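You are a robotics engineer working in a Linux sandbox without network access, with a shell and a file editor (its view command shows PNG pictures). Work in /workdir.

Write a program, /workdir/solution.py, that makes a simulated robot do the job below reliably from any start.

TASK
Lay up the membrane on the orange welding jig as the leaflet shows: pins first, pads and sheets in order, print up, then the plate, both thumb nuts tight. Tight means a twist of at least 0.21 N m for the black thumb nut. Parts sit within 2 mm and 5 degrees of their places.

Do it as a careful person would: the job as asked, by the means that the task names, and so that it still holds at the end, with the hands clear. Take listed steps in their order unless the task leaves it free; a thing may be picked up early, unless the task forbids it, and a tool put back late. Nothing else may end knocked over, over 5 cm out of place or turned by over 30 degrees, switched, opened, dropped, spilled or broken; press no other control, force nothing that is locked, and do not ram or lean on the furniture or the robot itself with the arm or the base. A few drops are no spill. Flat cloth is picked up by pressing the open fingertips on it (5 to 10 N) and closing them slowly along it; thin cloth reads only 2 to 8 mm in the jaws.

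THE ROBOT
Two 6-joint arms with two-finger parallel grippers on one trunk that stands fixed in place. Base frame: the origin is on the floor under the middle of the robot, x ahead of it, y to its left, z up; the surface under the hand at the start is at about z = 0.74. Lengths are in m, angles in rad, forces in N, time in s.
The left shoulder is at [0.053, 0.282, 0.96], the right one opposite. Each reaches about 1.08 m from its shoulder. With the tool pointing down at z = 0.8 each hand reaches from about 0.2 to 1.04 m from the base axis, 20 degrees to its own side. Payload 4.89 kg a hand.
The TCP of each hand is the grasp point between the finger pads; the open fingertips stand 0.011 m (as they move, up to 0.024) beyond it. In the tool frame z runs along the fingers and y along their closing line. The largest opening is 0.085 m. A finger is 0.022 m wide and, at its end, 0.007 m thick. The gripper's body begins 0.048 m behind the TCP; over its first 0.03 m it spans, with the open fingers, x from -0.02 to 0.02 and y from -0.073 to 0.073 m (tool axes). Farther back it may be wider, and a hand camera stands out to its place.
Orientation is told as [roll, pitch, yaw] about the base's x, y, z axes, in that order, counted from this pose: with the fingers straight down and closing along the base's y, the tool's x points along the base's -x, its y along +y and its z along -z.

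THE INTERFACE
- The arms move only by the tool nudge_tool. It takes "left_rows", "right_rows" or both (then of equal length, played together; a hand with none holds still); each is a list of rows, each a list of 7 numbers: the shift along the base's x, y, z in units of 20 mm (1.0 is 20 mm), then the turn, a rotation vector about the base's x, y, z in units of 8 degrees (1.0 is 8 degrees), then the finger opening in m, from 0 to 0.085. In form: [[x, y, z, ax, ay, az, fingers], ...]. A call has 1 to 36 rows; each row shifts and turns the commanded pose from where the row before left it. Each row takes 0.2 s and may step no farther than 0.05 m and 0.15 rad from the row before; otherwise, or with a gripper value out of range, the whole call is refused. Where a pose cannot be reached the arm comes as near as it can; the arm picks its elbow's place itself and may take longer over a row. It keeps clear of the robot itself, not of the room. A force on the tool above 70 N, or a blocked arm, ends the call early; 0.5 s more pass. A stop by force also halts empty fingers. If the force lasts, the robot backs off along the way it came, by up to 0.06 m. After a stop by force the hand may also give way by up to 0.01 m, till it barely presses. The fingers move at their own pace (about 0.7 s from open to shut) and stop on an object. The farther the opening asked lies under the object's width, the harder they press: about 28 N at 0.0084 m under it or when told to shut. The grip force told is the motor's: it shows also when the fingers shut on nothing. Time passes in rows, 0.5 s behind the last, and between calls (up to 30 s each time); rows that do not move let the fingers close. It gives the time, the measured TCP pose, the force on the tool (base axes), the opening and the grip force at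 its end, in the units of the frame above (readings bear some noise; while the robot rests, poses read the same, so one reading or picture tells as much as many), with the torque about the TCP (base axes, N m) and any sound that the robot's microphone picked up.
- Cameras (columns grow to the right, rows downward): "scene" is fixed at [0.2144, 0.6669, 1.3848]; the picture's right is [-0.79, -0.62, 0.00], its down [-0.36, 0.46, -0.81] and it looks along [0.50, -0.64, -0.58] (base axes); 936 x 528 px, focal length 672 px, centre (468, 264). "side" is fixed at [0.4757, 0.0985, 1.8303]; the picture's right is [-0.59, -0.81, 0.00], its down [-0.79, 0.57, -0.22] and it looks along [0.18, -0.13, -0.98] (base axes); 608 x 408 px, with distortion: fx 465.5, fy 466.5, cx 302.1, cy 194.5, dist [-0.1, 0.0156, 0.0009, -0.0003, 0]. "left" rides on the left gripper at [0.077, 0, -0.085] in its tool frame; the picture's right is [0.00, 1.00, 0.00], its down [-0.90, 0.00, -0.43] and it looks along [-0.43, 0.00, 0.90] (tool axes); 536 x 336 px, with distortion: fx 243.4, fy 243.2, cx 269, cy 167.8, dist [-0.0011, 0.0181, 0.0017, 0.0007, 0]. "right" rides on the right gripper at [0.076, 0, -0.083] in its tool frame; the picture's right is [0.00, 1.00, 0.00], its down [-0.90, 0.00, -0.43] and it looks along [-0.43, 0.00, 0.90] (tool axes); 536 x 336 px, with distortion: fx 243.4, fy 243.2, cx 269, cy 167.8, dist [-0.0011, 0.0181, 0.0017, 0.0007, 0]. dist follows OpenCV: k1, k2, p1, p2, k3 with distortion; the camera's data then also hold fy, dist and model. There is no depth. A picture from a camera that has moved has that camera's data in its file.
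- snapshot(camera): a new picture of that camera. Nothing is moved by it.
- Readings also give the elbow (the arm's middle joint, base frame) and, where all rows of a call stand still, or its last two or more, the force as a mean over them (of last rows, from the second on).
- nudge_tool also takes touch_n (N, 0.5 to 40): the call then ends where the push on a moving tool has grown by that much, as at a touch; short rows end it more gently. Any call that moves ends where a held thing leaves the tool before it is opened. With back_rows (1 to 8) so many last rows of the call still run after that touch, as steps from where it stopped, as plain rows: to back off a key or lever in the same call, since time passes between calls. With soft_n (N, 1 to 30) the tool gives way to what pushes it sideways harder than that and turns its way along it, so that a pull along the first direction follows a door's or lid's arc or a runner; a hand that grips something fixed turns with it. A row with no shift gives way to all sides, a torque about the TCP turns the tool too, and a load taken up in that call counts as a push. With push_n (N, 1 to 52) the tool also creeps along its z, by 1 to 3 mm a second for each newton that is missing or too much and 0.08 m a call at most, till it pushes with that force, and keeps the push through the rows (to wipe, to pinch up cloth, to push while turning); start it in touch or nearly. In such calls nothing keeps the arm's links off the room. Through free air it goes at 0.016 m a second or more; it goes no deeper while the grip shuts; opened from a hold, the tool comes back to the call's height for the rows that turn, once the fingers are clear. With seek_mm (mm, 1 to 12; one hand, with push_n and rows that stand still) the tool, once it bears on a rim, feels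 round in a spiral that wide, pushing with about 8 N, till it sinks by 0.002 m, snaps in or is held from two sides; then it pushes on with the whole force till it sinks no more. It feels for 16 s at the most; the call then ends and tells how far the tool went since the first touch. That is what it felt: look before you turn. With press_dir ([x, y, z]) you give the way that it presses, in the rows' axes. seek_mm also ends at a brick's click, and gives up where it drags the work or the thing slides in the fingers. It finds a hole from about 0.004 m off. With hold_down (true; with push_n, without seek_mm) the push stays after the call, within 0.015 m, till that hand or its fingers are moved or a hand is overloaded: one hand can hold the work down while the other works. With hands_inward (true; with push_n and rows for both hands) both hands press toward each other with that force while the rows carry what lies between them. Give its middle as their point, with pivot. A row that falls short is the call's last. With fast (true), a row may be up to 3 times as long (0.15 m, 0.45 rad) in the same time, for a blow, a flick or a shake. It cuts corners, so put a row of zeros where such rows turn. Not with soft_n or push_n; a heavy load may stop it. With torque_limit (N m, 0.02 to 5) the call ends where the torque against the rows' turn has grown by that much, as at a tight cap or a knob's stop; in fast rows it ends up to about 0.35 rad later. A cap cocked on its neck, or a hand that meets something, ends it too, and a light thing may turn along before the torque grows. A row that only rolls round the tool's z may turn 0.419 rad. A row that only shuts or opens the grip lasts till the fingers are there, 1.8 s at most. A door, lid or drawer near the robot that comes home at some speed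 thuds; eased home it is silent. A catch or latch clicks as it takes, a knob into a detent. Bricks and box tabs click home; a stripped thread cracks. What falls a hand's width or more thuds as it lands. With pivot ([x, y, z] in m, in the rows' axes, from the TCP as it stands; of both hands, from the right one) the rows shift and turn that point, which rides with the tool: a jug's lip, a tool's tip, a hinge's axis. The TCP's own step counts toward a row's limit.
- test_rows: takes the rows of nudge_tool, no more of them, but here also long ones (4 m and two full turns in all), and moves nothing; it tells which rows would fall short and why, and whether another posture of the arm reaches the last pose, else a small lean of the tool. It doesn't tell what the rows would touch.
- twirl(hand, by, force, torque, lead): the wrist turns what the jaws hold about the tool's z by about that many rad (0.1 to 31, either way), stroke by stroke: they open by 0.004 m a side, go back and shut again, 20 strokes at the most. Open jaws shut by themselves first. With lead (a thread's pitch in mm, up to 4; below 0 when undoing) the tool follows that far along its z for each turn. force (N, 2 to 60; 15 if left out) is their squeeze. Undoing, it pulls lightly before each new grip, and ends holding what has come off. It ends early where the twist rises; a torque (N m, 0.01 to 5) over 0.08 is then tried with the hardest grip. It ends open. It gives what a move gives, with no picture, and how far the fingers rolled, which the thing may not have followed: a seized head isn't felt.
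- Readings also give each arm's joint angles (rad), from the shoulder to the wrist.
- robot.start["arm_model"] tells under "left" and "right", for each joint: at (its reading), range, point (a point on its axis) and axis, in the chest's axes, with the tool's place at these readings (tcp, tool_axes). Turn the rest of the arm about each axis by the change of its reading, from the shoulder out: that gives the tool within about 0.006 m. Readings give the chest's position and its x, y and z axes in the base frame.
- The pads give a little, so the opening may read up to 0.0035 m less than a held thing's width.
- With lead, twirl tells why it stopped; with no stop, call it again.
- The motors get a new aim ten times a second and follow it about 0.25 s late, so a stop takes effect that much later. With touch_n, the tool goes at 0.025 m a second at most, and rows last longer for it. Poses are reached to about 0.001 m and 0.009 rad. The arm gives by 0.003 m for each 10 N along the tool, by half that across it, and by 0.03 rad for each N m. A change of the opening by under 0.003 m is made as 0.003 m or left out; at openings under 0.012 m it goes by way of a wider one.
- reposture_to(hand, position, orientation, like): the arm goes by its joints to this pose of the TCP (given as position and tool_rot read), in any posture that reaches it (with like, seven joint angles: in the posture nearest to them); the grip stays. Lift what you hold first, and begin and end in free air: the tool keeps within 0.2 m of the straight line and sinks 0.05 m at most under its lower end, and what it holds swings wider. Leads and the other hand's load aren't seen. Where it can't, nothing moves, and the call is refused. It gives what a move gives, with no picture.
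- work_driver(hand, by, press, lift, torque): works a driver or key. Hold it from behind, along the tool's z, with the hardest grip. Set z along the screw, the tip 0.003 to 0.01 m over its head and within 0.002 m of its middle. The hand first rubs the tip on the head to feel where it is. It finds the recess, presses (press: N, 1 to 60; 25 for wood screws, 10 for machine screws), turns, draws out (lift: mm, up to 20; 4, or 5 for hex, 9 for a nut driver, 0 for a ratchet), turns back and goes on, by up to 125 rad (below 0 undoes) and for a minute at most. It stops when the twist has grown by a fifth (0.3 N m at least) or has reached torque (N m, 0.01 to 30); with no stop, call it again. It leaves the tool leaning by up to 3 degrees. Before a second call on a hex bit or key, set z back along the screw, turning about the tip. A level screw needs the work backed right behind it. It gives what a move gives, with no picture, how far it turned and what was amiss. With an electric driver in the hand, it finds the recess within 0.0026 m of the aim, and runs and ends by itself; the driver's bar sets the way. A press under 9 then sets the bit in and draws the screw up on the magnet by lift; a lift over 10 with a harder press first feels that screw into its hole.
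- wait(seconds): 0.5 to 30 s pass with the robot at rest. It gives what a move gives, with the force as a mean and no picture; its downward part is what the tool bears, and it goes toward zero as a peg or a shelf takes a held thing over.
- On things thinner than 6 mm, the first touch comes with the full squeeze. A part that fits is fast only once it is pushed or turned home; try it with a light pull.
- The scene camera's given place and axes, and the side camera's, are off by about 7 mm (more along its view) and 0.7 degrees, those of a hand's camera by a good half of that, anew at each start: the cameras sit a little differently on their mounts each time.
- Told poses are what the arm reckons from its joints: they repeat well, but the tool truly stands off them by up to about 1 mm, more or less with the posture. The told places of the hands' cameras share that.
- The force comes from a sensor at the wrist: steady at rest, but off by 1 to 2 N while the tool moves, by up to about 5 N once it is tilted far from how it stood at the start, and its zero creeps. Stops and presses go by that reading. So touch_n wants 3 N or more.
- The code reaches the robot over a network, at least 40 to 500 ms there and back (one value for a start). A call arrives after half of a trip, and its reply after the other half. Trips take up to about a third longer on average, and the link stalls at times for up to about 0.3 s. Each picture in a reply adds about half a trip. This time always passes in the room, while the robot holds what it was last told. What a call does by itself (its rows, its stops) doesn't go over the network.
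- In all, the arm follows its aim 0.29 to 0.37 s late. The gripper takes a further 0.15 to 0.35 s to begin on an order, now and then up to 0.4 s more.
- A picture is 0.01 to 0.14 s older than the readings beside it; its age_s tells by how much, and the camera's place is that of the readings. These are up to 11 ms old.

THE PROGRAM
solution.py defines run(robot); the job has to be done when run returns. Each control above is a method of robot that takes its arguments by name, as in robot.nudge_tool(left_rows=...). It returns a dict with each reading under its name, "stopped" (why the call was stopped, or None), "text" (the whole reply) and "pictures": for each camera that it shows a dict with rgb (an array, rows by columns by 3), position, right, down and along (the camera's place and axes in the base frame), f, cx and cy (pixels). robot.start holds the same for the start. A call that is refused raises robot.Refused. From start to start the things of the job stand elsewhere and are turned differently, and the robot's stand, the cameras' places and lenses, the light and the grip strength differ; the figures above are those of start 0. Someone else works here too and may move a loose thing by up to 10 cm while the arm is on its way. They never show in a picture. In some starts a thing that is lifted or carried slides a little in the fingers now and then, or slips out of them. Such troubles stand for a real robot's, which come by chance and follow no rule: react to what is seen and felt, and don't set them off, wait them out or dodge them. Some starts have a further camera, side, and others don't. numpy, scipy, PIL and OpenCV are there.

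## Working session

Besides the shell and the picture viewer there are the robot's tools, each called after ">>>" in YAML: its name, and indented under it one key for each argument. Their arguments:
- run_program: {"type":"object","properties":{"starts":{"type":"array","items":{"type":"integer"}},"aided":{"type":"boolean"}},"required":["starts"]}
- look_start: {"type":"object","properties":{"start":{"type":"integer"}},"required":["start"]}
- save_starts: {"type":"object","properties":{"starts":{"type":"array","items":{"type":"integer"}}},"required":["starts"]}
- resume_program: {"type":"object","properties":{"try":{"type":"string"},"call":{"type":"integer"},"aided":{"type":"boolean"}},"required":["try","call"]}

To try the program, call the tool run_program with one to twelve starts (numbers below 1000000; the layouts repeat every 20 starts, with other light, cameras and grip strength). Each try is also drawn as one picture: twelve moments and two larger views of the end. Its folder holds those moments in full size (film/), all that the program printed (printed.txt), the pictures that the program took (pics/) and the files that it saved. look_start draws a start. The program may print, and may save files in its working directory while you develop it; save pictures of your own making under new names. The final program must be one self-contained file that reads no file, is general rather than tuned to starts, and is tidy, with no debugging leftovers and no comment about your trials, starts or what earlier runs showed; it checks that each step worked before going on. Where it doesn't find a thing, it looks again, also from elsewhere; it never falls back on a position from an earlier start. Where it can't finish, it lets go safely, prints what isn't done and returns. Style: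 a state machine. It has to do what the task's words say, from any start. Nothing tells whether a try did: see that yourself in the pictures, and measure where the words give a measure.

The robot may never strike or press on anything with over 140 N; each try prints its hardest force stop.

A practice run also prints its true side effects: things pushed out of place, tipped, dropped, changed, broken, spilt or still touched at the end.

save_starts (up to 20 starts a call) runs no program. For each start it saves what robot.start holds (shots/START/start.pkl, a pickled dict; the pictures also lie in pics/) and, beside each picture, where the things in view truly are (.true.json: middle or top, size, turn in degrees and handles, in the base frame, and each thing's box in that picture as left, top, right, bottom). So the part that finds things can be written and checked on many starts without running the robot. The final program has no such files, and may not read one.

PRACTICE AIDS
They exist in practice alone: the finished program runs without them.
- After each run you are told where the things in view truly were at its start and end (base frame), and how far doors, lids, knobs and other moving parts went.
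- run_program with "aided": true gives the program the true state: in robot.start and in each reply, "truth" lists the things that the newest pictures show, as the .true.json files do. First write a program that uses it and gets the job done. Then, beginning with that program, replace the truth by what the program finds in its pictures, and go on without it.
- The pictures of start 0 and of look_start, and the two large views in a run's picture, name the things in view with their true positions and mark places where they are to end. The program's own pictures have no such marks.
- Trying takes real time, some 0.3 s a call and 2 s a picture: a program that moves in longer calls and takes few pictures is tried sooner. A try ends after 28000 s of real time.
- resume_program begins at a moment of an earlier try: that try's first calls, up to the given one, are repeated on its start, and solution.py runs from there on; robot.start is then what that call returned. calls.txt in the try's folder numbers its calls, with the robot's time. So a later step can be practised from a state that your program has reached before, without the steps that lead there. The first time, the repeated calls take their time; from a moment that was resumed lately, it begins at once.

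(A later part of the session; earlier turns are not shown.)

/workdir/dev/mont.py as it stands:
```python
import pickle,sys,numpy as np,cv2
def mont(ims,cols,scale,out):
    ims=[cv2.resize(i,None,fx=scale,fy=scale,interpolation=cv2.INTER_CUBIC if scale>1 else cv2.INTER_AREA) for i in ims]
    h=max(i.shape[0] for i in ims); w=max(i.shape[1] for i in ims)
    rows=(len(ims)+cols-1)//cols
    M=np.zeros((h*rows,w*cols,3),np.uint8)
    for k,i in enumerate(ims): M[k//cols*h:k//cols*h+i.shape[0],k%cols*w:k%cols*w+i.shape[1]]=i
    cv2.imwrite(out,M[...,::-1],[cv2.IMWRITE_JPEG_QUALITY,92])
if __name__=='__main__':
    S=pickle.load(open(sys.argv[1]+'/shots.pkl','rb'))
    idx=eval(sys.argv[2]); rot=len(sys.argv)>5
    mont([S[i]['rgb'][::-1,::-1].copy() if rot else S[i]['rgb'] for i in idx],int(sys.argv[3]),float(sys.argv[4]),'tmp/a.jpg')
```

```bash
cd /workdir; d=$(ls -d runs/*|tail -1); cat $d/printed.txt | cut -c1-420;  python3 dev/mont.py $d "range(7,14)" 3 1 r;
```

```text
 t 12.3 p [0.4195, 0.1498, 0.7508] r [0.0, 0.0, -1.571] F [-0.2, -0.7, 1.0] T [0.08, -0.04, 0.01] w 0.0853 0.4 stop stopped in row 15 (left hand): the force on the tool changed by as much as was asked; the commanded pose now lies on the row's line, as far along as the tool got []
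   >> ["left joints allow a turn about the tool's z of: [1.745, -4.189]", "stopped in row 15 (left hand): the force on the tool changed by as much as was asked; the commanded pose now lies on the row's line, as far along as the tool got"]
 t 19.6 p [0.4198, 0.1501, 0.7571] r [0.0, 0.0, -1.571] F [0.3, -0.8, 0.6] T [0.11, 0.03, 0.02] w 0.0664 0.3 stop stopped in row 11 (left hand): the force on the tool changed by as much as was asked; the commanded pose now lies on the row's line, as far along as the tool got []
   >> ["left joints allow a turn about the tool's z of: [1.745, -4.189]", "stopped in row 11 (left hand): the force on the tool changed by as much as was asked; the commanded pose now lies on the row's line, as far along as the tool got"]
 t 26.8 p [0.4199, 0.1498, 0.761] r [0.0, 0.0, -1.571] F [0.3, -0.9, 0.4] T [0.09, 0.07, 0.03] w 0.0504 0.0 stop stopped in row 10 (left hand): the force on the tool changed by as much as was asked; the commanded pose now lies on the row's line, as far along as the tool got []
   >> ["left joints allow a turn about the tool's z of: [1.745, -4.189]", "stopped in row 10 (left hand): the force on the tool changed by as much as was asked; the commanded pose now lies on the row's line, as far along as the tool got"]
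 t 33.7 p [0.4204, 0.1507, 0.7637] r [0.0, 0.0, -1.571] F [-0.7, -0.9, 1.1] T [0.12, -0.07, 0.02] w 0.0304 0.0 stop stopped in row 8 (left hand): the force on the tool changed by as much as was asked; the commanded pose now lies on the row's line, as far along as the tool got []
   >> ["left joints allow a turn about the tool's z of: [1.745, -4.189]", "stopped in row 8 (left hand): the force on the tool changed by as much as was asked; the commanded pose now lies on the row's line, as far along as the tool got"]
 t 40.3 p [0.42, 0.1499, 0.7639] r [0.0, 0.0, -1.571] F [0.5, -1.0, 0.3] T [0.12, 0.1, 0.01] w 0.0204 0.1 stop stopped in row 8 (left hand): the force on the tool changed by as much as was asked; the commanded pose now lies on the row's line, as far along as the tool got []
   >> ["left joints allow a turn about the tool's z of: [1.745, -4.189]", "stopped in row 8 (left hand): the force on the tool changed by as much as was asked; the commanded pose now lies on the row's line, as far along as the tool got"]
 t 46.9 p [0.4202, 0.15, 0.7643] r [0.0, 0.0, -1.571] F [0.1, 0.1, 1.1] T [-0.04, 0.03, 0.03] w 0.0104 0.0 stop stopped in row 8 (left hand): the force on the tool changed by as much as was asked; the commanded pose now lies on the row's line, as far along as the tool got []
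   >> ["left joints allow a turn about the tool's z of: [1.745, -4.189]", "stopped in row 8 (left hand): the force on the tool changed by as much as was asked; the commanded pose now lies on the row's line, as far along as the tool got"]
 t 53.6 p [0.4196, 0.1502, 0.764] r [0.0, 0.0, -1.571] F [-0.2, -1.3, 0.9] T [0.15, -0.06, 0.02] w 0.0 28.5 stop stopped in row 8 (left hand): the force on the tool changed by as much as was asked; the commanded pose now lies on the row's line, as far along as the tool got []
   >> ["left joints allow a turn about the tool's z of: [1.745, -4.189]", "stopped in row 8 (left hand): the force on the tool changed by as much as was asked; the commanded pose now lies on the row's line, as far along as the tool got"]
settle
 t 56.7 p [0.4503, 0.0999, 0.8506] r [0.002, 0.002, -1.571] F [-0.2, -0.5, -0.2] T [0.06, -0.01, 0.01] w 0.0 28.6 stop None []
 t 58.0 p [0.4505, 0.0999, 0.8506] r [0.002, 0.0, -1.571] F [0.0, -0.4, -0.4] T [0.05, 0.02, 0.02] w 0.0 28.9 stop None []
 t 59.2 p [0.4498, 0.1008, 0.8496] r [0.002, 0.0, -1.571] F [-0.4, -0.6, -0.3] T [0.09, -0.05, 0.02] w 0.0 28.9 stop None []
 t 60.5 p [0.4498, 0.0992, 0.8495] r [0.002, 0.002, -1.571] F [0.3, -0.7, -0.1] T [0.1, 0.03, 0.02] w 0.0 28.8 stop None []
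 t 61.8 p [0.4504, 0.1, 0.8504] r [-0.005, -0.005, -1.571] F [0.2, -1.0, 0.2] T [0.14, 0.02, 0.01] w 0.0 28.3 stop None []
 t 63.7 p [0.4504, 0.1, 0.8504] r [-0.005, -0.005, -1.571] F [0.1, -0.8, 0.2] T [0.11, 0.01, 0.01] w 0.0 28.8 stop None []
 t 65.7 p [0.5697, 0.0501, 0.8497] r [-0.003, 0.003, -1.571] F [0.4, -0.8, 0.4] T [0.11, 0.03, 0.01] w 0.0 28.3 stop None []
 t 67.0 p [0.5696, 0.0502, 0.8498] r [0.0, 0.002, -1.571] F [0.1, -0.5, 0.3] T [0.06, 0.01, 0.01] w 0.0 28.7 stop None []
 t 68.3 p [0.5704, 0.0494, 0.8496] r [-0.002, 0.002, -1.571] F [0.0, -0.4, 0.4] T [0.04, 0.01, 0.01] w 0.0 29.0 stop None []
 t 69.5 p [0.5694, 0.0502, 0.8507] r [0.005, -0.003, -1.571] F [0.2, -0.7, 0.1] T [0.09, 0.02, 0.0] w 0.0 29.0 stop None []
 t 70.8 p [0.5705, 0.0502, 0.8495] r [-0.002, 0.002, -1.571] F [-0.1, -1.2, 0.2] T [0.17, -0.01, 0.02] w 0.0 29.0 stop None []
 t 72.7 p [0.5704, 0.0501, 0.8496] r [-0.002, 0.002, -1.571] F [-0.1, -1.1, -0.1] T [0.17, -0.02, 0.03] w 0.0 28.5 stop None []
 t 81.8 p [0.4882, -0.0238, 0.7801] r [-0.002, 0.002, -1.571] F [0.5, -1.0, 0.2] T [0.13, 0.07, 0.03] w 0.0099 39.6 stop None []
 t 89.7 p [0.5706, -0.0652, 0.8122] r [0.0, -0.002, -1.569] F [-0.6, -1.1, 0.4] T [0.16, -0.05, 0.03] w 0.0099 40.3 stop None []
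 t 92.5 p [0.5704, -0.0647, 0.8064] r [0.0, -0.002, -1.571] F [0.0, -0.6, 1.3] T [0.12, 0.04, 0.03] w 0.0099 40.0 stop stopped in row 7 (left hand): the force on the tool changed by as much as was asked; the commanded pose now lies on the row's line, as far along as the tool got []
   >> ["left joints allow a turn about the tool's z of: [1.92, -4.014]", "stopped in row 7 (left hand): the force on the tool changed by as much as was asked; the commanded pose now lies on the row's line, as far along as the tool got"]
 t 97.4 p [0.5694, -0.0641, 0.7958] r [0.001, 0.0, -1.571] F [0.5, -0.4, 0.8] T [0.09, -0.01, 0.02] w 0.0099 39.2 stop stopped in row 3 (left hand): it sank and bears again, or is held from two sides; the commanded pose is now the measured one []
   >> ["left joints allow a turn about the tool's z of: [1.92, -4.014]", 'the left tool went since the first touch: [-0.0008, 0.0005, -0.0106]', 'stopped in row 3 (left hand): it sank and bears again, or is held from two sides; the commanded pose is now the measured one']
 t 100.3 p [0.5694, -0.0641, 0.7958] r [0.001, 0.0, -1.571] F [0.1, -0.7, -0.1] T [0.1, 0.01, 0.03] w 0.0176 0.1 stop None []
 t 102.1 p [0.5693, -0.0642, 0.8303] r [0.001, 0.0, -1.571] F [-0.5, -0.6, 0.2] T [0.08, -0.07, 0.01] w 0.0176 0.1 stop None []
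[{'name': 'register pin', 'centre': [0.68, 0.059, 0.758], 'size': [0.01, 0.01, 0.029], 'yaw': -90.0, 'tilt': 0, 'foot_top_z': [0.744, 0.773]}, {'name': 'register pin', 'centre': [0.702, 0.025, 0.754], 'size': [0.01, 0.01, 0.029], 'yaw': 26.0, 'tilt': 0, 'foot_top_z': [0.74, 0.769]}, {'name': 'register pin', 'centre': [0.57, -0.065, 0.77], 'size': [0.01, 0.01, 0.029], 'yaw': -21.0, 'tilt': 0, 'foot_top_z': [0.756, 0.7
```

View /workdir/tmp/a.jpg

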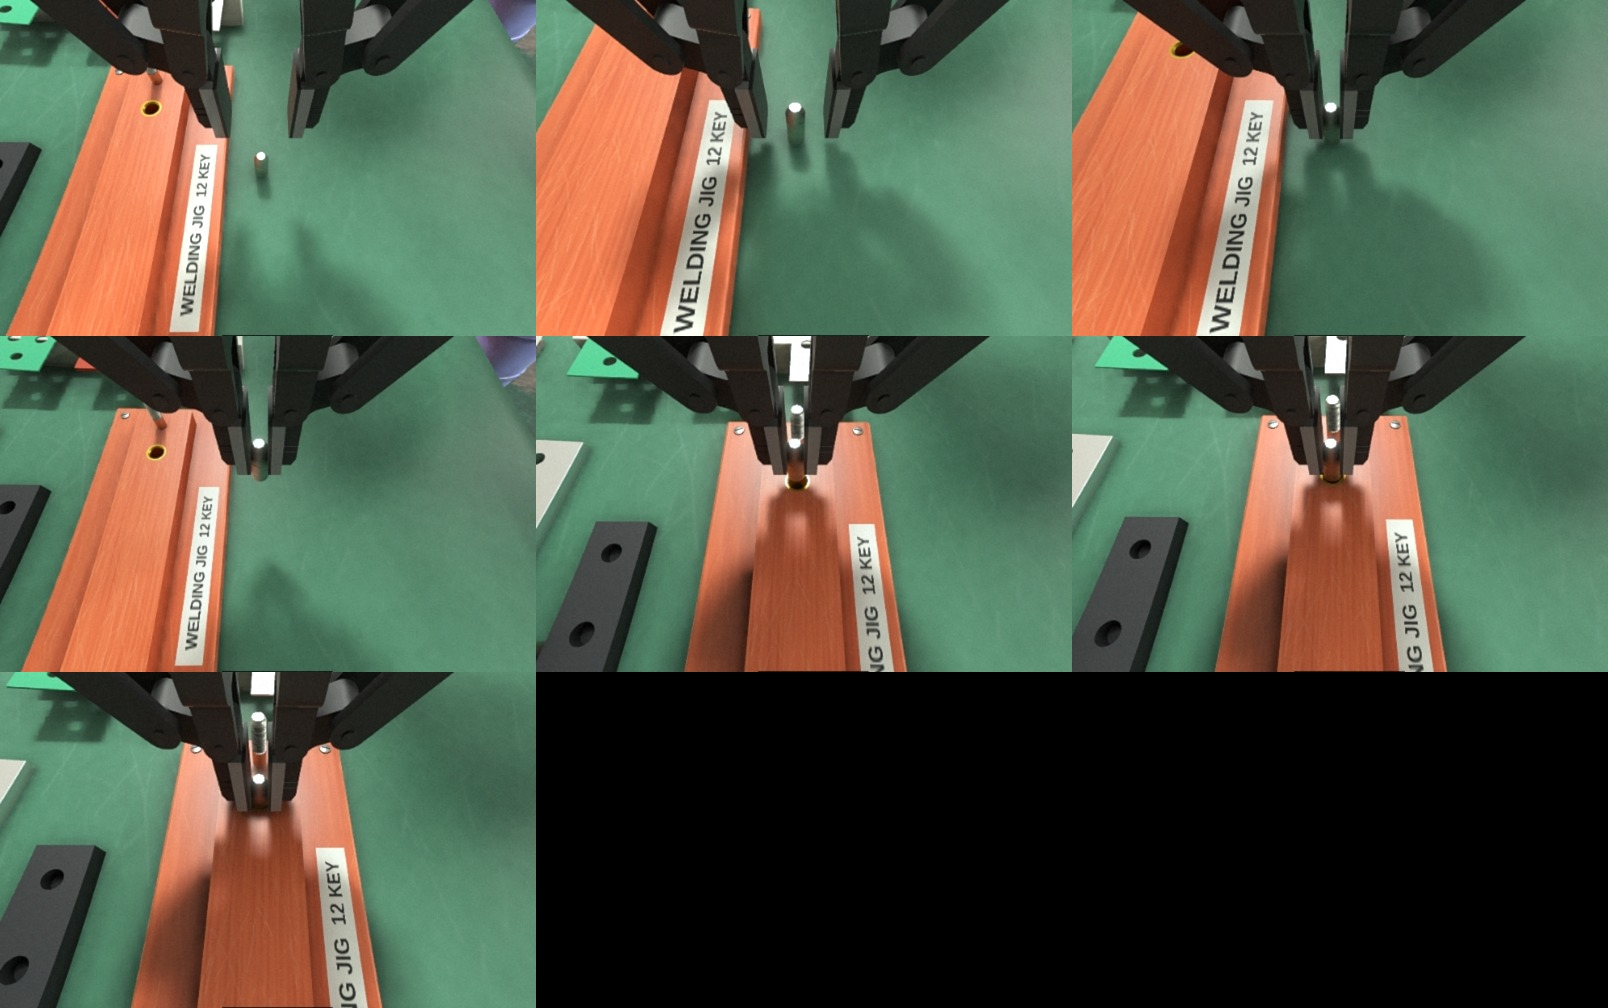

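```bash
cd /workdir; cat > dev/lib0.py <<'EOF'
import numpy as np, cv2, pickle, time
from scipy.spatial.transform import Rotation as Rot
R0=np.diag([-1.,1.,-1.])
def rpy(r=0,p=0,y=0): return Rot.from_euler('xyz',[r,p,y]).as_matrix()@R0
class Bot:
    def __init__(s,robot):
        s.r=robot; s.last=robot.start; s.open={h:min(0.085,robot.start[h+'_gripper_width']) for h in('left','right')}; s.shots=[]
        s.cmd={h:(s.pos(h),s.rot(h)) for h in('left','right')}
    def pos(s,h): return np.array(s.last[h+'_position'])
    def rot(s,h): return rpy(*s.last[h+'_tool_rot'])
    def sync(s,h): s.cmd[h]=(s.pos(h),s.rot(h))
    def note(s,h,tag=''):
        L=s.last
        ex=[l[:150] for l in L['text'].split('\n') if not l.startswith(('left_','right_','chest','time_s','left joints','right joints'))]
        print(tag,L['time_s'],L[h+'_position'],L[h+'_tool_rot'],'F',L[h+'_wrist_force'],'T',L[h+'_wrist_torque'],'w',L[h+'_gripper_width'],L[h+'_gripper_force'],*ex)
    def err(s,h,tag=''):
        print(tag,np.round((s.pos(h)-s.cmd[h][0])*1000,1),np.round(Rot.from_matrix(s.rot(h)@s.cmd[h][1].T).as_rotvec()*1000,0))
    def go(s,h,p=None,R=None,w=None,step=0.03,hold=0,n=None,**kw):
        p0,Ra=s.cmd[h]
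        d=np.zeros(3) if p is None else np.array(p)-p0
        rv=np.zeros(3) if R is None else Rot.from_matrix(R@Ra.T).as_rotvec()
        if w is not None: s.open[h]=w
        n=n or int(max(1,np.ceil(np.linalg.norm(d)/step),np.ceil(np.linalg.norm(rv)/0.13)))
        rows=[list(d/n/0.02)+list(rv/n/np.radians(8))+[s.open[h]]]*n+[[0]*6+[s.open[h]]]*hold
        rows=[[float(x) for x in r] for r in rows]
        s.cmd[h]=(p0+d,Rot.from_rotvec(rv).as_matrix()@Ra)
        for i in range(0,len(rows),36):
            s.last=s.r.nudge_tool(**{h+'_rows':rows[i:i+36]},**kw)
            if s.last['stopped']: s.sync(h); break
        return s.last
    def snap(s,c,tag=''):
        o=s.r.snapshot(camera=c)
        pic=o['pictures'][c]; s.truth=o.get('truth')
        rec=dict(pic); rec['tag']=tag; rec['cam']=c
        src=s.last
        if c in('left','right'): rec['tcp']=np.array(src[c+'_position']); rec['rot']=src[c+'_tool_rot']; rec['w']=src[c+'_gripper_width']
        s.shots.append(rec); return pic
    def tell(s,name):
        print([(t['centre'],t['yaw'],t['tilt'],t['foot_top_z']) for t in s.truth if name in t['name']])
    def dump(s): pickle.dump(s.shots,open('shots.pkl','wb'))
EOF
cat > dev/e4.py <<'EOF'
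def run(robot):
    b=Bot(robot)
    h='left'
    R=rpy(0,0,-np.pi/2)
    rs=np.random.RandomState(0)
    p=np.array([0.57,0.1,0.88])
    b.go(h,p,R); b.err(h,'first')
    for tag,sz,kw in (('zero',0,{}),('tiny',0.0003,{}),('tiny5rows',0.0003,dict(n=5)),('tinyhold',0.0003,dict(hold=3)),('tinytouch',0.0003,dict(touch_n=10)),('3mm touch',0.003,dict(touch_n=10)),('10mm',0.01,{}),('10mm touch',0.01,dict(touch_n=10)),('soft',0.0003,dict(soft_n=30))):
        for i in range(4):
            q=p+rs.randn(3)*sz
            b.go(h,q,R,**kw); b.err(h,tag+' %.1f'%b.last['time_s'])
    for x,y in ((1.0,0.22),(1.04,0.22),(1.097,0.223)):
      for yaw in (0,-1.57):
        for pit in (0,-0.2,-0.4,-0.6):
            d=np.array([x,y,0.77])-b.cmd[h][0]; rv=Rot.from_matrix(Rot.from_rotvec([0,pit,0]).as_matrix()@rpy(0,0,yaw)@R.T).as_rotvec()
            o=robot.test_rows(left_rows=[[float(v) for v in list(d/0.02)+list(rv/np.radians(8))+[0.05]]])
            print(x,y,yaw,pit,o['text'][:170])
            if 'short' not in o['text'] : break
    print(o.keys())
EOF
cat dev/lib0.py dev/e4.py > solution.py
```

```text
(no output)
```

>>> run_program:
  starts: [5]

```text
start 5: the program ran to its end; ended at 52 s after 55 calls; force stops 0; side effects: none; picture: runs/006_start5/film.png
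truly, at the start (base frame, m): silicone pad middle [0.782, 0.364, 0.769], turned -89.0 degrees; green circuit sheet middle [0.864, -0.228, 0.768], turned -91.0 degrees; yellow spacer sheet middle [0.864, 0.36, 0.768], turned -89.0 degrees; white circuit sheet middle [0.7, -0.226, 0.768], turned -91.0 degrees; blue face sheet middle [0.7, 0.362, 0.768], turned -89.0 degrees; silicone pad middle [0.782, -0.23, 0.769], turned -91.0 degrees; pressure plate middle [0.887, 0.054, 0.744], turned -84.0 degrees; register pin middle [0.807, 0.182, 0.754], turned 176.0 degrees; register pin middle [0.782, 0.084, 0.754], turned 83.0 degrees; register pin middle [0.786, 0.029, 0.754], turned -56.0 degrees; black thumb nut middle [1.097, 0.223, 0.749], turned 18.0 degrees; black thumb nut middle [0.579, -0.139, 0.749], turned 151.0 degrees; keycap middle [0.717, 0.57, 0.751], turned -85.0 degrees; keycap middle [0.764, 0.572, 0.751], turned -91.0 degrees; keycap middle [0.715, 0.624, 0.751], turned -91.0 degrees; keycap middle [0.815, 0.573, 0.751], turned -88.0 degrees
truly, at the end (base frame, m): silicone pad middle [0.782, 0.364, 0.769], turned -89.0 degrees; green circuit sheet middle [0.864, -0.228, 0.768], turned -91.0 degrees; yellow spacer sheet middle [0.864, 0.36, 0.768], turned -89.0 degrees; white circuit sheet middle [0.7, -0.226, 0.768], turned -91.0 degrees; blue face sheet middle [0.7, 0.362, 0.768], turned -89.0 degrees; silicone pad middle [0.782, -0.23, 0.769], turned -91.0 degrees; pressure plate middle [0.887, 0.054, 0.744], turned -84.0 degrees; register pin middle [0.807, 0.182, 0.754], turned 176.0 degrees; register pin middle [0.782, 0.084, 0.754], turned 83.0 degrees; register pin middle [0.786, 0.029, 0.754], turned -56.0 degrees; black thumb nut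 middle [1.097, 0.223, 0.749], turned 18.0 degrees; black thumb nut middle [0.579, -0.139, 0.749], turned 151.0 degrees
m and 0.0 rad; no clear posture reaches the last pose from here; it do
1.0 0.22 -1.57 -0.2 every row is in reach
1.04 0.22 0 0 left hand would fall short: row 1 (row 1: joint 3 at its end (1 is at the shoulder); short by 0.087 m and 0.262 rad; no clear posture reaches the last pose from here)
1.04 0.22 0 -0.2 left hand would fall short: row 1 (row 1: joint 3 at its end (1 is at the shoulder); short by 0.035 m and 0.105 rad; no clear posture reaches the last pose from here)
1.04 0.22 0 -0.4 every row is in reach
1.04 0.22 -1.57 0 left hand would fall short: row 1 (row 1: joint 3 at its end (1 is at the shoulder); short by 0.086 m and 0.0 rad; no clear posture reaches the last pose from here)
1.04 0.22 -1.57 -0.2 left hand would fall short: row 1 (row 1: joint 3 at its end (1 is at the shoulder); short by 0.035 m and 0.017 rad; no clear posture reaches the last pose from here)
1.04 0.22 -1.57 -0.4 every row is in reach
1.097 0.223 0 0 left hand would fall short: row 1 (row 1: joint 3 at its end (1 is at the shoulder); short by 0.149 m and 0.419 rad; no clear posture reaches the last pose from here)
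1.097 0.223 0 -0.2 left hand would fall short: row 1 (row 1: joint 3 at its end (1 is at the shoulder); short by 0.101 m and 0.279 rad; no clear posture reaches the last pose from here)
1.097 0.223 0 -0.4 left hand would fall short: row 1 (row 1: joint 3 at its end (1 is at the shoulder); short by 0.054 m and 0.157 rad; no clear posture reaches the last pose from here)
1.097 0.223 0 -0.6 left hand would fall short: row 1 (row 1: joint 3 at its end (1 is at the shoulder); short by 0.015 m and 0.035 rad; no clear posture reaches the last pose from here)
1.097 0.223 -1.57 0 left hand would fall short: row 1 (row 1: joint 3 at its end (1 is at the shoulder); short by 0.149 m and 0.0 rad; no clear posture reaches the last pose from here)
1.097 0.223 -1.57 -0.2 left hand would fall short: row 1 (row 1: joint 3 at its end (1 is at the shoulder); short by 0.104 m and 0.035 rad; no clear posture reaches the last pose from here)
1.097 0.223 -1.57 -0.4 left hand would fall short: row 1 (row 1: joint 3 at its end (1 is at the shoulder); short by 0.057 m and 0.035 rad; no clear posture reaches the last pose from here)
1.097 0.223 -1.57 -0.6 left hand would fall short: row 1 (row 1: joint 3 at its end (1 is at the shoulder); short by 0.017 m and 0.017 rad; no clear posture reaches the last pose from here)
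dict_keys(['stopped', 'text', 'left hand would fall short', 'pictures'])
```

```bash
cd /workdir; d=$(ls -d runs/*|tail -1); head -40 $d/printed.txt | cut -c1-220
```

```text
first [-0.5  0.5 -0.1] [ 0. -2.  2.]
zero 4.4 [-0.5  0.4  0.1] [ 0. -2.  2.]
zero 5.4 [-0.5  0.5  0.1] [ 0. -2.  2.]
zero 6.4 [-0.5  0.5  0.1] [ 0. -2.  2.]
zero 7.4 [-0.5  0.5  0.1] [ 0. -2.  2.]
tiny 8.4 [-0.7  0.5 -0. ] [ 0. -2.  2.]
tiny 9.4 [-0.6  0.1  0.2] [ 0. -2.  2.]
tiny 10.4 [-0.7  0.8 -0. ] [ 0. -2.  2.]
tiny 11.4 [-0.8  0.1  0.5] [ 0. -2.  2.]
tiny5rows 13.2 [-0.3  0.4  0.1] [ 0. -2.  2.]
tiny5rows 15.0 [ 0.1  0.7 -0.2] [ 0. -2.  2.]
tiny5rows 16.8 [-0.4  0.3  0.3] [ 0. -2.  2.]
tiny5rows 18.6 [ 0.2  0.5 -0. ] [ 0. -2.  2.]
tinyhold 20.2 [-0.5  1.   0.2] [ 0. -2.  2.]
tinyhold 21.8 [-0.4  0.5  0.4] [ 0. -2.  2.]
tinyhold 23.4 [0.6 0.7 0.2] [ 0. -2.  2.]
tinyhold 25.0 [-0.5  0.7 -0.1] [ 0. -2.  2.]
tinytouch 26.1 [-0.1  0.4  0.5] [ 0. -2.  2.]
tinytouch 27.1 [-0.7  0.5  0.6] [ 0. -2.  2.]
tinytouch 28.1 [-0.6  0.2  0.2] [ 0. -2.  2.]
tinytouch 29.1 [-0.7  0.5  0.3] [ 0. -2.  2.]
3mm touch 30.1 [0.  1.  0.4] [ 0. -2.  2.]
3mm touch 31.1 [ 0.1 -0.   0.3] [ 0. -4.  2.]
3mm touch 32.1 [-0.4  0.6  0.8] [ 0. -2.  2.]
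3mm touch 33.1 [-0.4  0.5 -0.1] [ 0. -2.  2.]
10mm 34.1 [-0.1  0.   0.7] [ 2. -2.  2.]
10mm 35.1 [-0.3  0.9  0.7] [ 0. -4.  2.]
10mm 36.2 [-0.2  0.1  0.4] [ 0. -2.  2.]
10mm 37.2 [-0.5  0.4  0.8] [ 0. -2.  2.]
10mm touch 39.2 [0.5 0.5 0.8] [ 0. -4.  2.]
10mm touch 41.4 [-0.3  0.5  0.4] [ 0. -2.  2.]
10mm touch 43.2 [-0.6  0.7  0.2] [ 0. -2.  2.]
10mm touch 44.7 [-0.6  0.   0.4] [ 0. -2.  2.]
soft 45.7 [-0.2  0.7  0.6] [ 0. -4.  2.]
soft 46.7 [-0.3  0.5  1.1] [ 0. -2.  2.]
soft 47.7 [0.2 0.8 1.1] [ 0. -2.  2.]
soft 48.7 [0.  0.7 0.7] [ 0. -2.  2.]
1.0 0.22 0 0 left hand would fall short: row 1 (row 1: joint 3 at its end (1 is at the shoulder); short by 0.041 m and 0.14 rad; no clear posture reaches the last pose from here; it d
1.0 0.22 0 -0.2 every row is in reach
1.0 0.22 -1.57 0 left hand would fall short: row 1 (row 1: joint 3 at its end (1 is at the shoulder); short by 0.041 m and 0.0 rad; no clear posture reaches the last pose from here; it do
```

```bash
cd /workdir; cat > dev/e5.py <<'EOF'
J=np.array([0.570,0.017])
def settle(b,h,p,R,tol=0.0003):
    p=np.array(p); b.go(h,p,R)
    for i in range(4):
        e=p-b.pos(h); er=Rot.from_matrix(R@b.rot(h).T).as_rotvec()
        if np.abs(e[:2]).max()<tol and np.abs(er).max()<0.003: break
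        b.go(h,b.cmd[h][0]+0.7*e,Rot.from_rotvec(0.7*er).as_matrix()@b.cmd[h][1])
def park(b,h):
    s=1 if h=='left' else -1
    b.go(h,np.r_[b.cmd[h][0][:2],0.9]); b.go(h,[0.55,0.4*s,0.95])
def run(robot):
    b=Bot(robot)
    h='left'; R=rpy(0,0,-np.pi/2)
    park(b,'right')
    for src,z,dst,yaw in (([0.488,-0.024],0.74,[0,-0.082],-np.pi/2),([0.68,0.059],0.744,[0.012,0.082],-np.pi/2),([0.702,0.025],0.74,[-0.012,0.082],-np.pi/2)):
        R=rpy(0,0,yaw)
        b.go(h,src+[0.85],R,w=0.024); settle(b,h,src+[z+0.04],R); b.go(h,w=0.004,hold=3); b.note(h,'grip')
        b.go(h,src+[0.85]); q=J+dst; b.go(h,np.r_[q,0.85]); settle(b,h,np.r_[q,0.812],R)
        b.go(h,np.r_[b.cmd[h][0][:2],0.793],step=0.002,touch_n=6); b.note(h,'in')
        if b.pos(h)[2]>0.798:
            b.last=robot.nudge_tool(left_rows=[[0]*6+[0.004]]*3,push_n=12,seek_mm=3); b.note(h,'seek'); b.sync(h)
        b.go(h,w=0.015,hold=3); b.note(h,'open'); b.snap(h); b.go(h,np.r_[b.cmd[h][0][:2],0.85]); b.snap(h); b.tell('pin')
    top=0.768
    for h,name,c,yaw,th in (('right','pad',[0.632,-0.28],-1,0.003),('right','green',[0.714,-0.278],-1,0.001),('left','yellow',[0.714,0.31],1,0.001),('right','white',[0.55,-0.276],-1,0.001),('left','blue',[0.55,0.312],1,0.001),('left','pad',[0.632,0.314],1,0.003),('left','plate',[0.76,0.015],-2,0.008)):
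        s=1 if h=='left' else -1
        o='right' if h=='left' else 'left'
        if abs(b.pos(o)[1])<0.3: park(b,o)
        a=np.radians(yaw); R=rpy(0,0,-s*np.pi/2+a); off=0.028*s if name!='plate' else 0
        g=np.array(c)+off*np.array([-np.sin(a),np.cos(a)])
        zg=0.768+0.012 if name!='plate' else 0.763
        dz=zg-(0.768 if name!='plate' else 0.74)
        b.go(h,np.r_[b.cmd[h][0][:2],0.87]); b.go(h,np.r_[g,0.87],R,w=0.062); settle(b,h,np.r_[g,zg],R); b.go(h,w=0.048 if name!='plate' else 0.04,hold=3); b.note(h,name)
        b.go(h,np.r_[g,0.85]); b.note(h,'lifted'); R=rpy(0,0,-s*np.pi/2); q=J+[0,off]; b.go(h,np.r_[q,0.85],R); settle(b,h,np.r_[q,0.803+dz],R); b.snap(h,name); b.tell(name)
        b.go(h,np.r_[b.cmd[h][0][:2],0.792+dz],step=0.002,touch_n=4); b.note(h,'on studs'); b.snap(h,name); b.tell(name)
        b.go(h,np.r_[b.cmd[h][0][:2],top+dz-0.002],step=0.002,touch_n=6); b.note(h,'down'); b.snap(h,name); b.tell(name)
        b.go(h,w=0.062,hold=3); b.go(h,np.r_[b.cmd[h][0][:2],0.85]); b.snap(h,name); b.tell(name)
        top+=th
    b.dump()
EOF
cat dev/lib0.py dev/e5.py > solution.py
```

```text
(no output)
```

>>> run_program:
  starts: [1]
  aided: true

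```text
start 1: the program ran to its end; ended at 352 s after 212 calls; force stops 0; side effects: none; picture: runs/007_start1/film.png
truly, at the start (base frame, m): silicone pad middle [0.632, 0.314, 0.769], turned -89.0 degrees; green circuit sheet middle [0.714, -0.278, 0.768], turned -91.0 degrees; yellow spacer sheet middle [0.714, 0.31, 0.768], turned -89.0 degrees; white circuit sheet middle [0.55, -0.276, 0.768], turned -91.0 degrees; blue face sheet middle [0.55, 0.312, 0.768], turned -89.0 degrees; silicone pad middle [0.632, -0.28, 0.769], turned -91.0 degrees; pressure plate middle [0.76, 0.015, 0.744], turned -92.0 degrees; register pin middle [0.68, 0.059, 0.758], turned -90.0 degrees; register pin middle [0.702, 0.025, 0.754], turned 26.0 degrees; register pin middle [0.488, -0.024, 0.754], turned -21.0 degrees; black thumb nut middle [0.805, 0.235, 0.749], turned 113.0 degrees; black thumb nut middle [0.399, -0.318, 0.749], turned -126.0 degrees; keycap middle [0.614, 0.522, 0.751], turned -91.0 degrees; keycap middle [0.567, 0.52, 0.751], turned -85.0 degrees; keycap middle [0.665, 0.523, 0.751], turned -88.0 degrees; keycap middle [0.713, 0.521, 0.751], turned -88.0 degrees
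truly, at the end (base frame, m): silicone pad middle [0.57, 0.017, 0.776], turned -90.0 degrees; green circuit sheet middle [0.57, 0.017, 0.771], turned -90.0 degrees; yellow spacer sheet middle [0.57, 0.017, 0.772], turned -90.0 degrees; white circuit sheet middle [0.57, 0.017, 0.773], turned -90.0 degrees; blue face sheet middle [0.57, 0.017, 0.774], turned -90.0 degrees; silicone pad middle [0.57, 0.017, 0.769], turned -90.0 degrees; pressure plate middle [0.57, 0.017, 0.782], turned -90.0 degrees; register pin middle [0.582, 0.099, 0.77], turned -91.0 degrees; register pin middle [0.558, 0.099, 0.77], turned 30.0 degrees; register pin middle [0.57, -0.065, 0.77], turned -21.0 degrees; black thumb nut middle [0.805, 0.235, 0.749], turned 113.0 degrees; black thumb nut middle [0.399, -0.318, 0.749], turned -126.0 degrees; leaflet middle [0.907, -0.023, 0.873], turned -90.0 degrees
782])]
[([0.57, 0.017, 0.773], -90.0, 0, [0.773, 0.774])]
blue 265.4 [0.5488, 0.3395, 0.7796] [0.0, 0.0, -1.557] F [0.4, -0.3, 0.0] T [0.02, 0.07, 0.01] w 0.0496 18.0
lifted 267.1 [0.5491, 0.3404, 0.8505] [0.0, 0.0, -1.557] F [0.3, -1.2, 0.0] T [0.16, 0.04, 0.01] w 0.0496 17.4
[([0.57, 0.018, 0.805], -90.0, 0, [0.804, 0.805])]
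on studs 279.5 [0.5697, 0.045, 0.8036] [0.0, 0.0, -1.576] F [0.4, -0.7, 0.5] T [0.11, 0.07, 0.04] w 0.0496 17.6
[([0.57, 0.018, 0.793], -90.0, 0, [0.792, 0.793])]
down 282.8 [0.57, 0.0448, 0.7942] [0.0, 0.0, -1.576] F [0.7, -0.6, 1.8] T [0.11, 0.05, 0.02] w 0.0496 18.1 stopped in row 9 (left hand): the force on the tool changed by as much as was asked; the commanded pose now lies on the row's line, as far along as th
[([0.57, 0.018, 0.783], -90.0, 0, [0.783, 0.784])]
[([0.57, 0.018, 0.774], -90.0, 0, [0.774, 0.775])]
pad 296.2 [0.6314, 0.3419, 0.7796] [0.0, 0.0, -1.552] F [0.4, -0.6, 1.1] T [0.09, 0.05, 0.02] w 0.05 5.5
lifted 297.8 [0.6312, 0.3417, 0.85] [0.0, 0.0, -1.552] F [0.3, -1.4, -0.3] T [0.22, 0.03, 0.01] w 0.05 5.3
[([0.57, 0.018, 0.805], -90.0, 0, [0.802, 0.807]), ([0.57, 0.017, 0.769], -90.0, 0, [0.768, 0.771])]
on studs 310.4 [0.5693, 0.0455, 0.8036] [-0.004, 0.003, -1.569] F [0.5, -0.9, 0.3] T [0.14, 0.05, 0.03] w 0.05 5.8
[([0.57, 0.018, 0.793], -90.0, 0, [0.791, 0.796]), ([0.57, 0.017, 0.769], -90.0, 0, [0.768, 0.771])]
down 313.6 [0.5698, 0.045, 0.7941] [-0.004, 0.003, -1.569] F [1.3, -1.7, 0.5] T [0.21, 0.15, 0.05] w 0.05 5.9 stopped in row 8 (left hand): the force on the tool changed by as much as was asked; the commanded pose now lies on the row's line, as far along as th
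[([0.57, 0.018, 0.784], -90.0, 0, [0.782, 0.787]), ([0.57, 0.017, 0.769], -90.0, 0, [0.768, 0.771])]
[([0.57, 0.017, 0.776], -90.0, 0, [0.775, 0.778]), ([0.57, 0.017, 0.769], -90.0, 0, [0.768, 0.771])]
plate 332.1 [0.7606, 0.0149, 0.7629] [-0.007, 0.004, -1.604] F [0.0, -0.3, 0.3] T [-0.06, 0.15, 0.0] w 0.05 36.7
lifted 333.8 [0.7606, 0.0153, 0.8504] [-0.007, 0.004, -1.604] F [0.5, -1.0, -2.9] T [0.14, 0.07, 0.02] w 0.05 37.1
[([0.57, 0.017, 0.808], -90.0, 0, [0.803, 0.812])]
on studs 342.9 [0.5701, 0.017, 0.815] [-0.003, 0.0, -1.569] F [1.2, -0.8, -2.3] T [0.1, 0.17, 0.02] w 0.05 36.2
[([0.57, 0.017, 0.796], -90.0, 0, [0.792, 0.801])]
down 346.4 [0.5699, 0.0173, 0.8008] [-0.005, 0.002, -1.569] F [0.2, -1.0, 0.6] T [0.23, 0.13, 0.03] w 0.05 36.4
[([0.57, 0.017, 0.782], -90.0, 0, [0.778, 0.786])]
[([0.57, 0.017, 0.782], -90.0, 0, [0.778, 0.786])]
```

```bash
cd /workdir; d=$(ls -d runs/*|tail -1); cat $d/printed.txt | sed 's/the force on the tool changed by as much as was asked.*//' | cut -c1-230 | head -62; wc -l $d/calls.txt
```

```text
grip 17.1 [0.4878, -0.0248, 0.7801] [0.002, 0.003, -1.571] F [0.2, -0.9, 0.5] T [0.11, 0.04, 0.01] w 0.0099 28.0
in 30.3 [0.5698, -0.065, 0.796] [-0.005, -0.002, -1.571] F [0.1, -0.7, 1.4] T [0.09, -0.01, 0.02] w 0.0099 27.3 stopped in row 10 (left hand): 
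open 32.6 [0.5698, -0.065, 0.796] [-0.005, -0.002, -1.571] F [0.1, -0.5, 0.7] T [0.08, 0.03, 0.03] w 0.0148 0.0
[([0.68, 0.059, 0.758], -90.0, 0, [0.744, 0.773]), ([0.702, 0.025, 0.754], 26.0, 0, [0.74, 0.769]), ([0.57, -0.065, 0.77], -21.0, 0, [0.756, 0.785])]
grip 46.8 [0.6806, 0.0587, 0.7841] [0.0, 0.002, -1.571] F [-0.3, -0.5, 0.6] T [0.06, -0.04, 0.02] w 0.0099 27.8
in 60.0 [0.5818, 0.0985, 0.7958] [0.004, -0.003, -1.571] F [0.7, -1.3, 1.0] T [0.17, 0.08, 0.01] w 0.0099 27.6 stopped in row 10 (left hand): 
open 62.3 [0.5818, 0.0985, 0.7958] [0.004, -0.003, -1.571] F [0.3, -1.3, 0.2] T [0.18, 0.04, 0.03] w 0.0148 0.0
[([0.582, 0.099, 0.77], -90.0, 0, [0.756, 0.785]), ([0.702, 0.025, 0.754], 26.0, 0, [0.74, 0.769]), ([0.57, -0.065, 0.77], -21.0, 0, [0.756, 0.785])]
grip 71.2 [0.7017, 0.0251, 0.7806] [-0.002, 0.002, -1.571] F [0.1, -0.5, 0.3] T [0.07, 0.02, 0.02] w 0.0099 27.8
in 78.7 [0.558, 0.0991, 0.8064] [-0.002, 0.002, -1.571] F [0.3, -1.0, 0.1] T [0.13, 0.04, 0.02] w 0.0099 28.0 stopped in row 6 (left hand): 
seek 85.4 [0.5581, 0.1007, 0.7957] [-0.003, -0.011, -1.572] F [0.3, -0.5, 1.3] T [-0.01, 0.14, 0.01] w 0.0099 23.2 the left tool went since the first touch: [0.0003, 0.0017, -0.0005] stopped in row 3 (left hand): it sank and bears
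open 87.7 [0.5579, 0.1007, 0.7961] [-0.003, -0.011, -1.572] F [-1.2, -0.5, 1.0] T [0.08, 0.08, 0.02] w 0.0148 0.0
[([0.582, 0.099, 0.77], -91.0, 0, [0.756, 0.785]), ([0.558, 0.099, 0.77], 30.0, 0, [0.756, 0.785]), ([0.57, -0.065, 0.77], -21.0, 0, [0.756, 0.785])]
pad 109.1 [0.6318, -0.3074, 0.78] [0.0, 0.0, 1.552] F [-0.3, 0.6, 0.5] T [-0.06, -0.04, 0.0] w 0.05 4.3
lifted 110.8 [0.6316, -0.3074, 0.8502] [0.0, 0.001, 1.55] F [-0.3, -0.1, -0.6] T [0.0, -0.06, -0.03] w 0.05 4.3
[([0.632, 0.314, 0.769], -89.0, 0, [0.768, 0.771]), ([0.57, 0.016, 0.805], -90.0, 0, [0.803, 0.807])]
on studs 123.6 [0.571, -0.011, 0.8035] [0.006, 0.004, 1.565] F [0.1, 0.6, 0.5] T [-0.1, -0.02, -0.02] w 0.05 4.9
[([0.632, 0.314, 0.769], -89.0, 0, [0.768, 0.771]), ([0.571, 0.017, 0.793], -90.0, 0, [0.791, 0.795])]
down 128.1 [0.571, -0.0108, 0.7792] [0.004, 0.004, 1.567] F [-0.5, 0.0, 4.6] T [0.0, -0.03, 0.02] w 0.0496 4.3
[([0.632, 0.314, 0.769], -89.0, 0, [0.768, 0.771]), ([0.571, 0.017, 0.775], -90.0, 3, [0.768, 0.783])]
[([0.632, 0.314, 0.769], -89.0, 0, [0.768, 0.771]), ([0.571, 0.017, 0.775], -90.0, 3, [0.768, 0.783])]
green 147.4 [0.7138, -0.3062, 0.7797] [-0.008, 0.0, 1.553] F [0.0, 0.0, 0.9] T [-0.06, 0.01, 0.0] w 0.05 18.0
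lifted 149.0 [0.7138, -0.3048, 0.8495] [-0.007, 0.0, 1.553] F [0.1, 0.3, -0.3] T [-0.05, 0.0, -0.02] w 0.05 17.6
[([0.57, 0.018, 0.804], -90.0, 0, [0.803, 0.804])]
on studs 161.7 [0.5697, -0.0108, 0.804] [-0.007, 0.002, 1.569] F [0.1, 0.1, 0.6] T [-0.02, -0.01, 0.0] w 0.05 18.5
[([0.57, 0.018, 0.793], -90.0, 0, [0.792, 0.793])]
down 165.2 [0.5699, -0.0105, 0.7907] [-0.005, 0.002, 1.569] F [0.4, -0.2, 1.5] T [0.02, 0.07, -0.02] w 0.05 17.7 stopped in row 10 (right hand): 
[([0.57, 0.018, 0.78], -90.0, 0, [0.779, 0.78])]
[([0.57, 0.017, 0.771], -90.0, 0, [0.771, 0.772])]
yellow 188.4 [0.7133, 0.3376, 0.7802] [0.005, -0.004, -1.548] F [-0.5, -0.9, -0.6] T [0.14, -0.07, 0.01] w 0.05 17.6
lifted 190.1 [0.7136, 0.3383, 0.8497] [0.004, -0.004, -1.548] F [0.0, -0.5, 0.0] T [0.08, 0.0, 0.0] w 0.05 17.5
[([0.57, 0.018, 0.803], -90.0, 0, [0.802, 0.804])]
on studs 199.1 [0.57, 0.0452, 0.8033] [-0.003, -0.002, -1.572] F [0.4, -0.3, 0.4] T [0.05, 0.06, 0.02] w 0.05 17.4
[([0.57, 0.018, 0.792], -90.0, 0, [0.791, 0.792])]
down 202.6 [0.5703, 0.0451, 0.7921] [-0.005, -0.002, -1.572] F [0.6, -1.0, 1.3] T [0.14, 0.1, 0.03] w 0.05 17.1 stopped in row 10 (left hand): 
[([0.57, 0.018, 0.78], -90.0, 1, [0.779, 0.781])]
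[([0.57, 0.017, 0.772], -90.0, 0, [0.772, 0.773])]
white 225.1 [0.55, -0.3039, 0.7799] [-0.004, 0.003, 1.559] F [0.2, 0.0, 0.7] T [-0.01, 0.01, 0.0] w 0.05 18.0
lifted 226.7 [0.5491, -0.3032, 0.8508] [-0.004, 0.003, 1.559] F [0.0, 0.1, -0.4] T [-0.02, -0.03, -0.01] w 0.05 18.0
[([0.571, 0.018, 0.804], -90.0, 0, [0.803, 0.805])]
on studs 239.2 [0.5698, -0.0117, 0.8045] [-0.002, 0.001, 1.567] F [-0.1, 0.6, 0.3] T [-0.08, -0.04, -0.02] w 0.05 17.9
[([0.57, 0.017, 0.794], -90.0, 0, [0.793, 0.794])]
down 242.7 [0.57, -0.0115, 0.7929] [-0.002, 0.001, 1.567] F [-0.1, 0.1, 1.7] T [0.01, -0.03, 0.01] w 0.05 18.1 stopped in row 10 (right hand): 
[([0.57, 0.017, 0.781], -90.0, 0, [0.781, 0.782])]
[([0.57, 0.017, 0.773], -90.0, 0, [0.773, 0.774])]
blue 265.4 [0.5488, 0.3395, 0.7796] [0.0, 0.0, -1.557] F [0.4, -0.3, 0.0] T [0.02, 0.07, 0.01] w 0.0496 18.0
lifted 267.1 [0.5491, 0.3404, 0.8505] [0.0, 0.0, -1.557] F [0.3, -1.2, 0.0] T [0.16, 0.04, 0.01] w 0.0496 17.4
[([0.57, 0.018, 0.805], -90.0, 0, [0.804, 0.805])]
on studs 279.5 [0.5697, 0.045, 0.8036] [0.0, 0.0, -1.576] F [0.4, -0.7, 0.5] T [0.11, 0.07, 0.04] w 0.0496 17.6
[([0.57, 0.018, 0.793], -90.0, 0, [0.792, 0.793])]
down 282.8 [0.57, 0.0448, 0.7942] [0.0, 0.0, -1.576] F [0.7, -0.6, 1.8] T [0.11, 0.05, 0.02] w 0.0496 18.1 stopped in row 9 (left hand): 
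[([0.57, 0.018, 0.783], -90.0, 0, [0.783, 0.784])]
[([0.57, 0.018, 0.774], -90.0, 0, [0.774, 0.775])]
pad 296.2 [0.6314, 0.3419, 0.7796] [0.0, 0.0, -1.552] F [0.4, -0.6, 1.1] T [0.09, 0.05, 0.02] w 0.05 5.5
lifted 297.8 [0.6312, 0.3417, 0.85] [0.0, 0.0, -1.552] F [0.3, -1.4, -0.3] T [0.22, 0.03, 0.01] w 0.05 5.3
[([0.57, 0.018, 0.805], -90.0, 0, [0.802, 0.807]), ([0.57, 0.017, 0.769], -90.0, 0, [0.768, 0.771])]
on studs 310.4 [0.5693, 0.0455, 0.8036] [-0.004, 0.003, -1.569] F [0.5, -0.9, 0.3] T [0.14, 0.05, 0.03] w 0.05 5.8
[([0.57, 0.018, 0.793], -90.0, 0, [0.791, 0.796]), ([0.57, 0.017, 0.769], -90.0, 0, [0.768, 0.771])]
down 313.6 [0.5698, 0.045, 0.7941] [-0.004, 0.003, -1.569] F [1.3, -1.7, 0.5] T [0.21, 0.15, 0.05] w 0.05 5.9 stopped in row 8 (left hand): 
[([0.57, 0.018, 0.784], -90.0, 0, [0.782, 0.787]), ([0.57, 0.017, 0.769], -90.0, 0, [0.768, 0.771])]
[([0.57, 0.017, 0.776], -90.0, 0, [0.775, 0.778]), ([0.57, 0.017, 0.769], -90.0, 0, [0.768, 0.771])]
plate 332.1 [0.7606, 0.0149, 0.7629] [-0.007, 0.004, -1.604] F [0.0, -0.3, 0.3] T [-0.06, 0.15, 0.0] w 0.05 36.7
212 runs/007_start1/calls.txt
```

```bash
cd /workdir; python3 - <<'EOF'
s=open('dev/e5.py').read().split('def run')[0]
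s+='''
def full(b): print('   >>',[l for l in b.last['text'].split('\\n') if not l.startswith(('left_','right_','chest','time_s'))], {k:v for k,v in b.last.items() if not k.startswith(('left_','right_','chest','time_s','text','pictures','truth','stopped'))})
def run(robot):
    b=Bot(robot)
    for h,c,s in (('left',[0.805,0.235],1),('right',[0.399,-0.318],-1)):
        o='right' if h=='left' else 'left'
        if abs(b.pos(o)[1])<0.3: park(b,o)
        R=rpy(0,0,-s*np.pi/2)
        b.go(h,c+[0.86],R,w=0.045); b.go(h,c+[0.81],R); b.snap(h); settle(b,h,c+[0.7685],R); b.snap(h); b.go(h,w=0.024,hold=3); b.note(h,'grip'); b.snap(h)
        b.go(h,c+[0.86]); q=J+[0,0.108*s]; b.go(h,np.r_[q,0.86]); settle(b,h,np.r_[q,0.832],R); b.snap(h); b.tell('nut')
        b.go(h,np.r_[b.cmd[h][0][:2],0.815],step=0.002,touch_n=4); b.note(h,'on'); b.snap(h); b.tell('nut')
        for i in range(3):
            b.last=robot.twirl(hand=h,by=31,lead=1.25,torque=0.3); b.sync(h); b.note(h,'twirl'); full(b); b.snap(h); b.tell('nut')
            if b.last['stopped']: break
        b.go(h,w=0.045,hold=2); b.go(h,np.r_[b.cmd[h][0][:2],0.86]); b.snap(h)
    b.dump()
'''
open('dev/e6.py','w').write(s)
EOF
cat dev/lib0.py dev/e6.py > solution.py
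```

```text
(no output)
```

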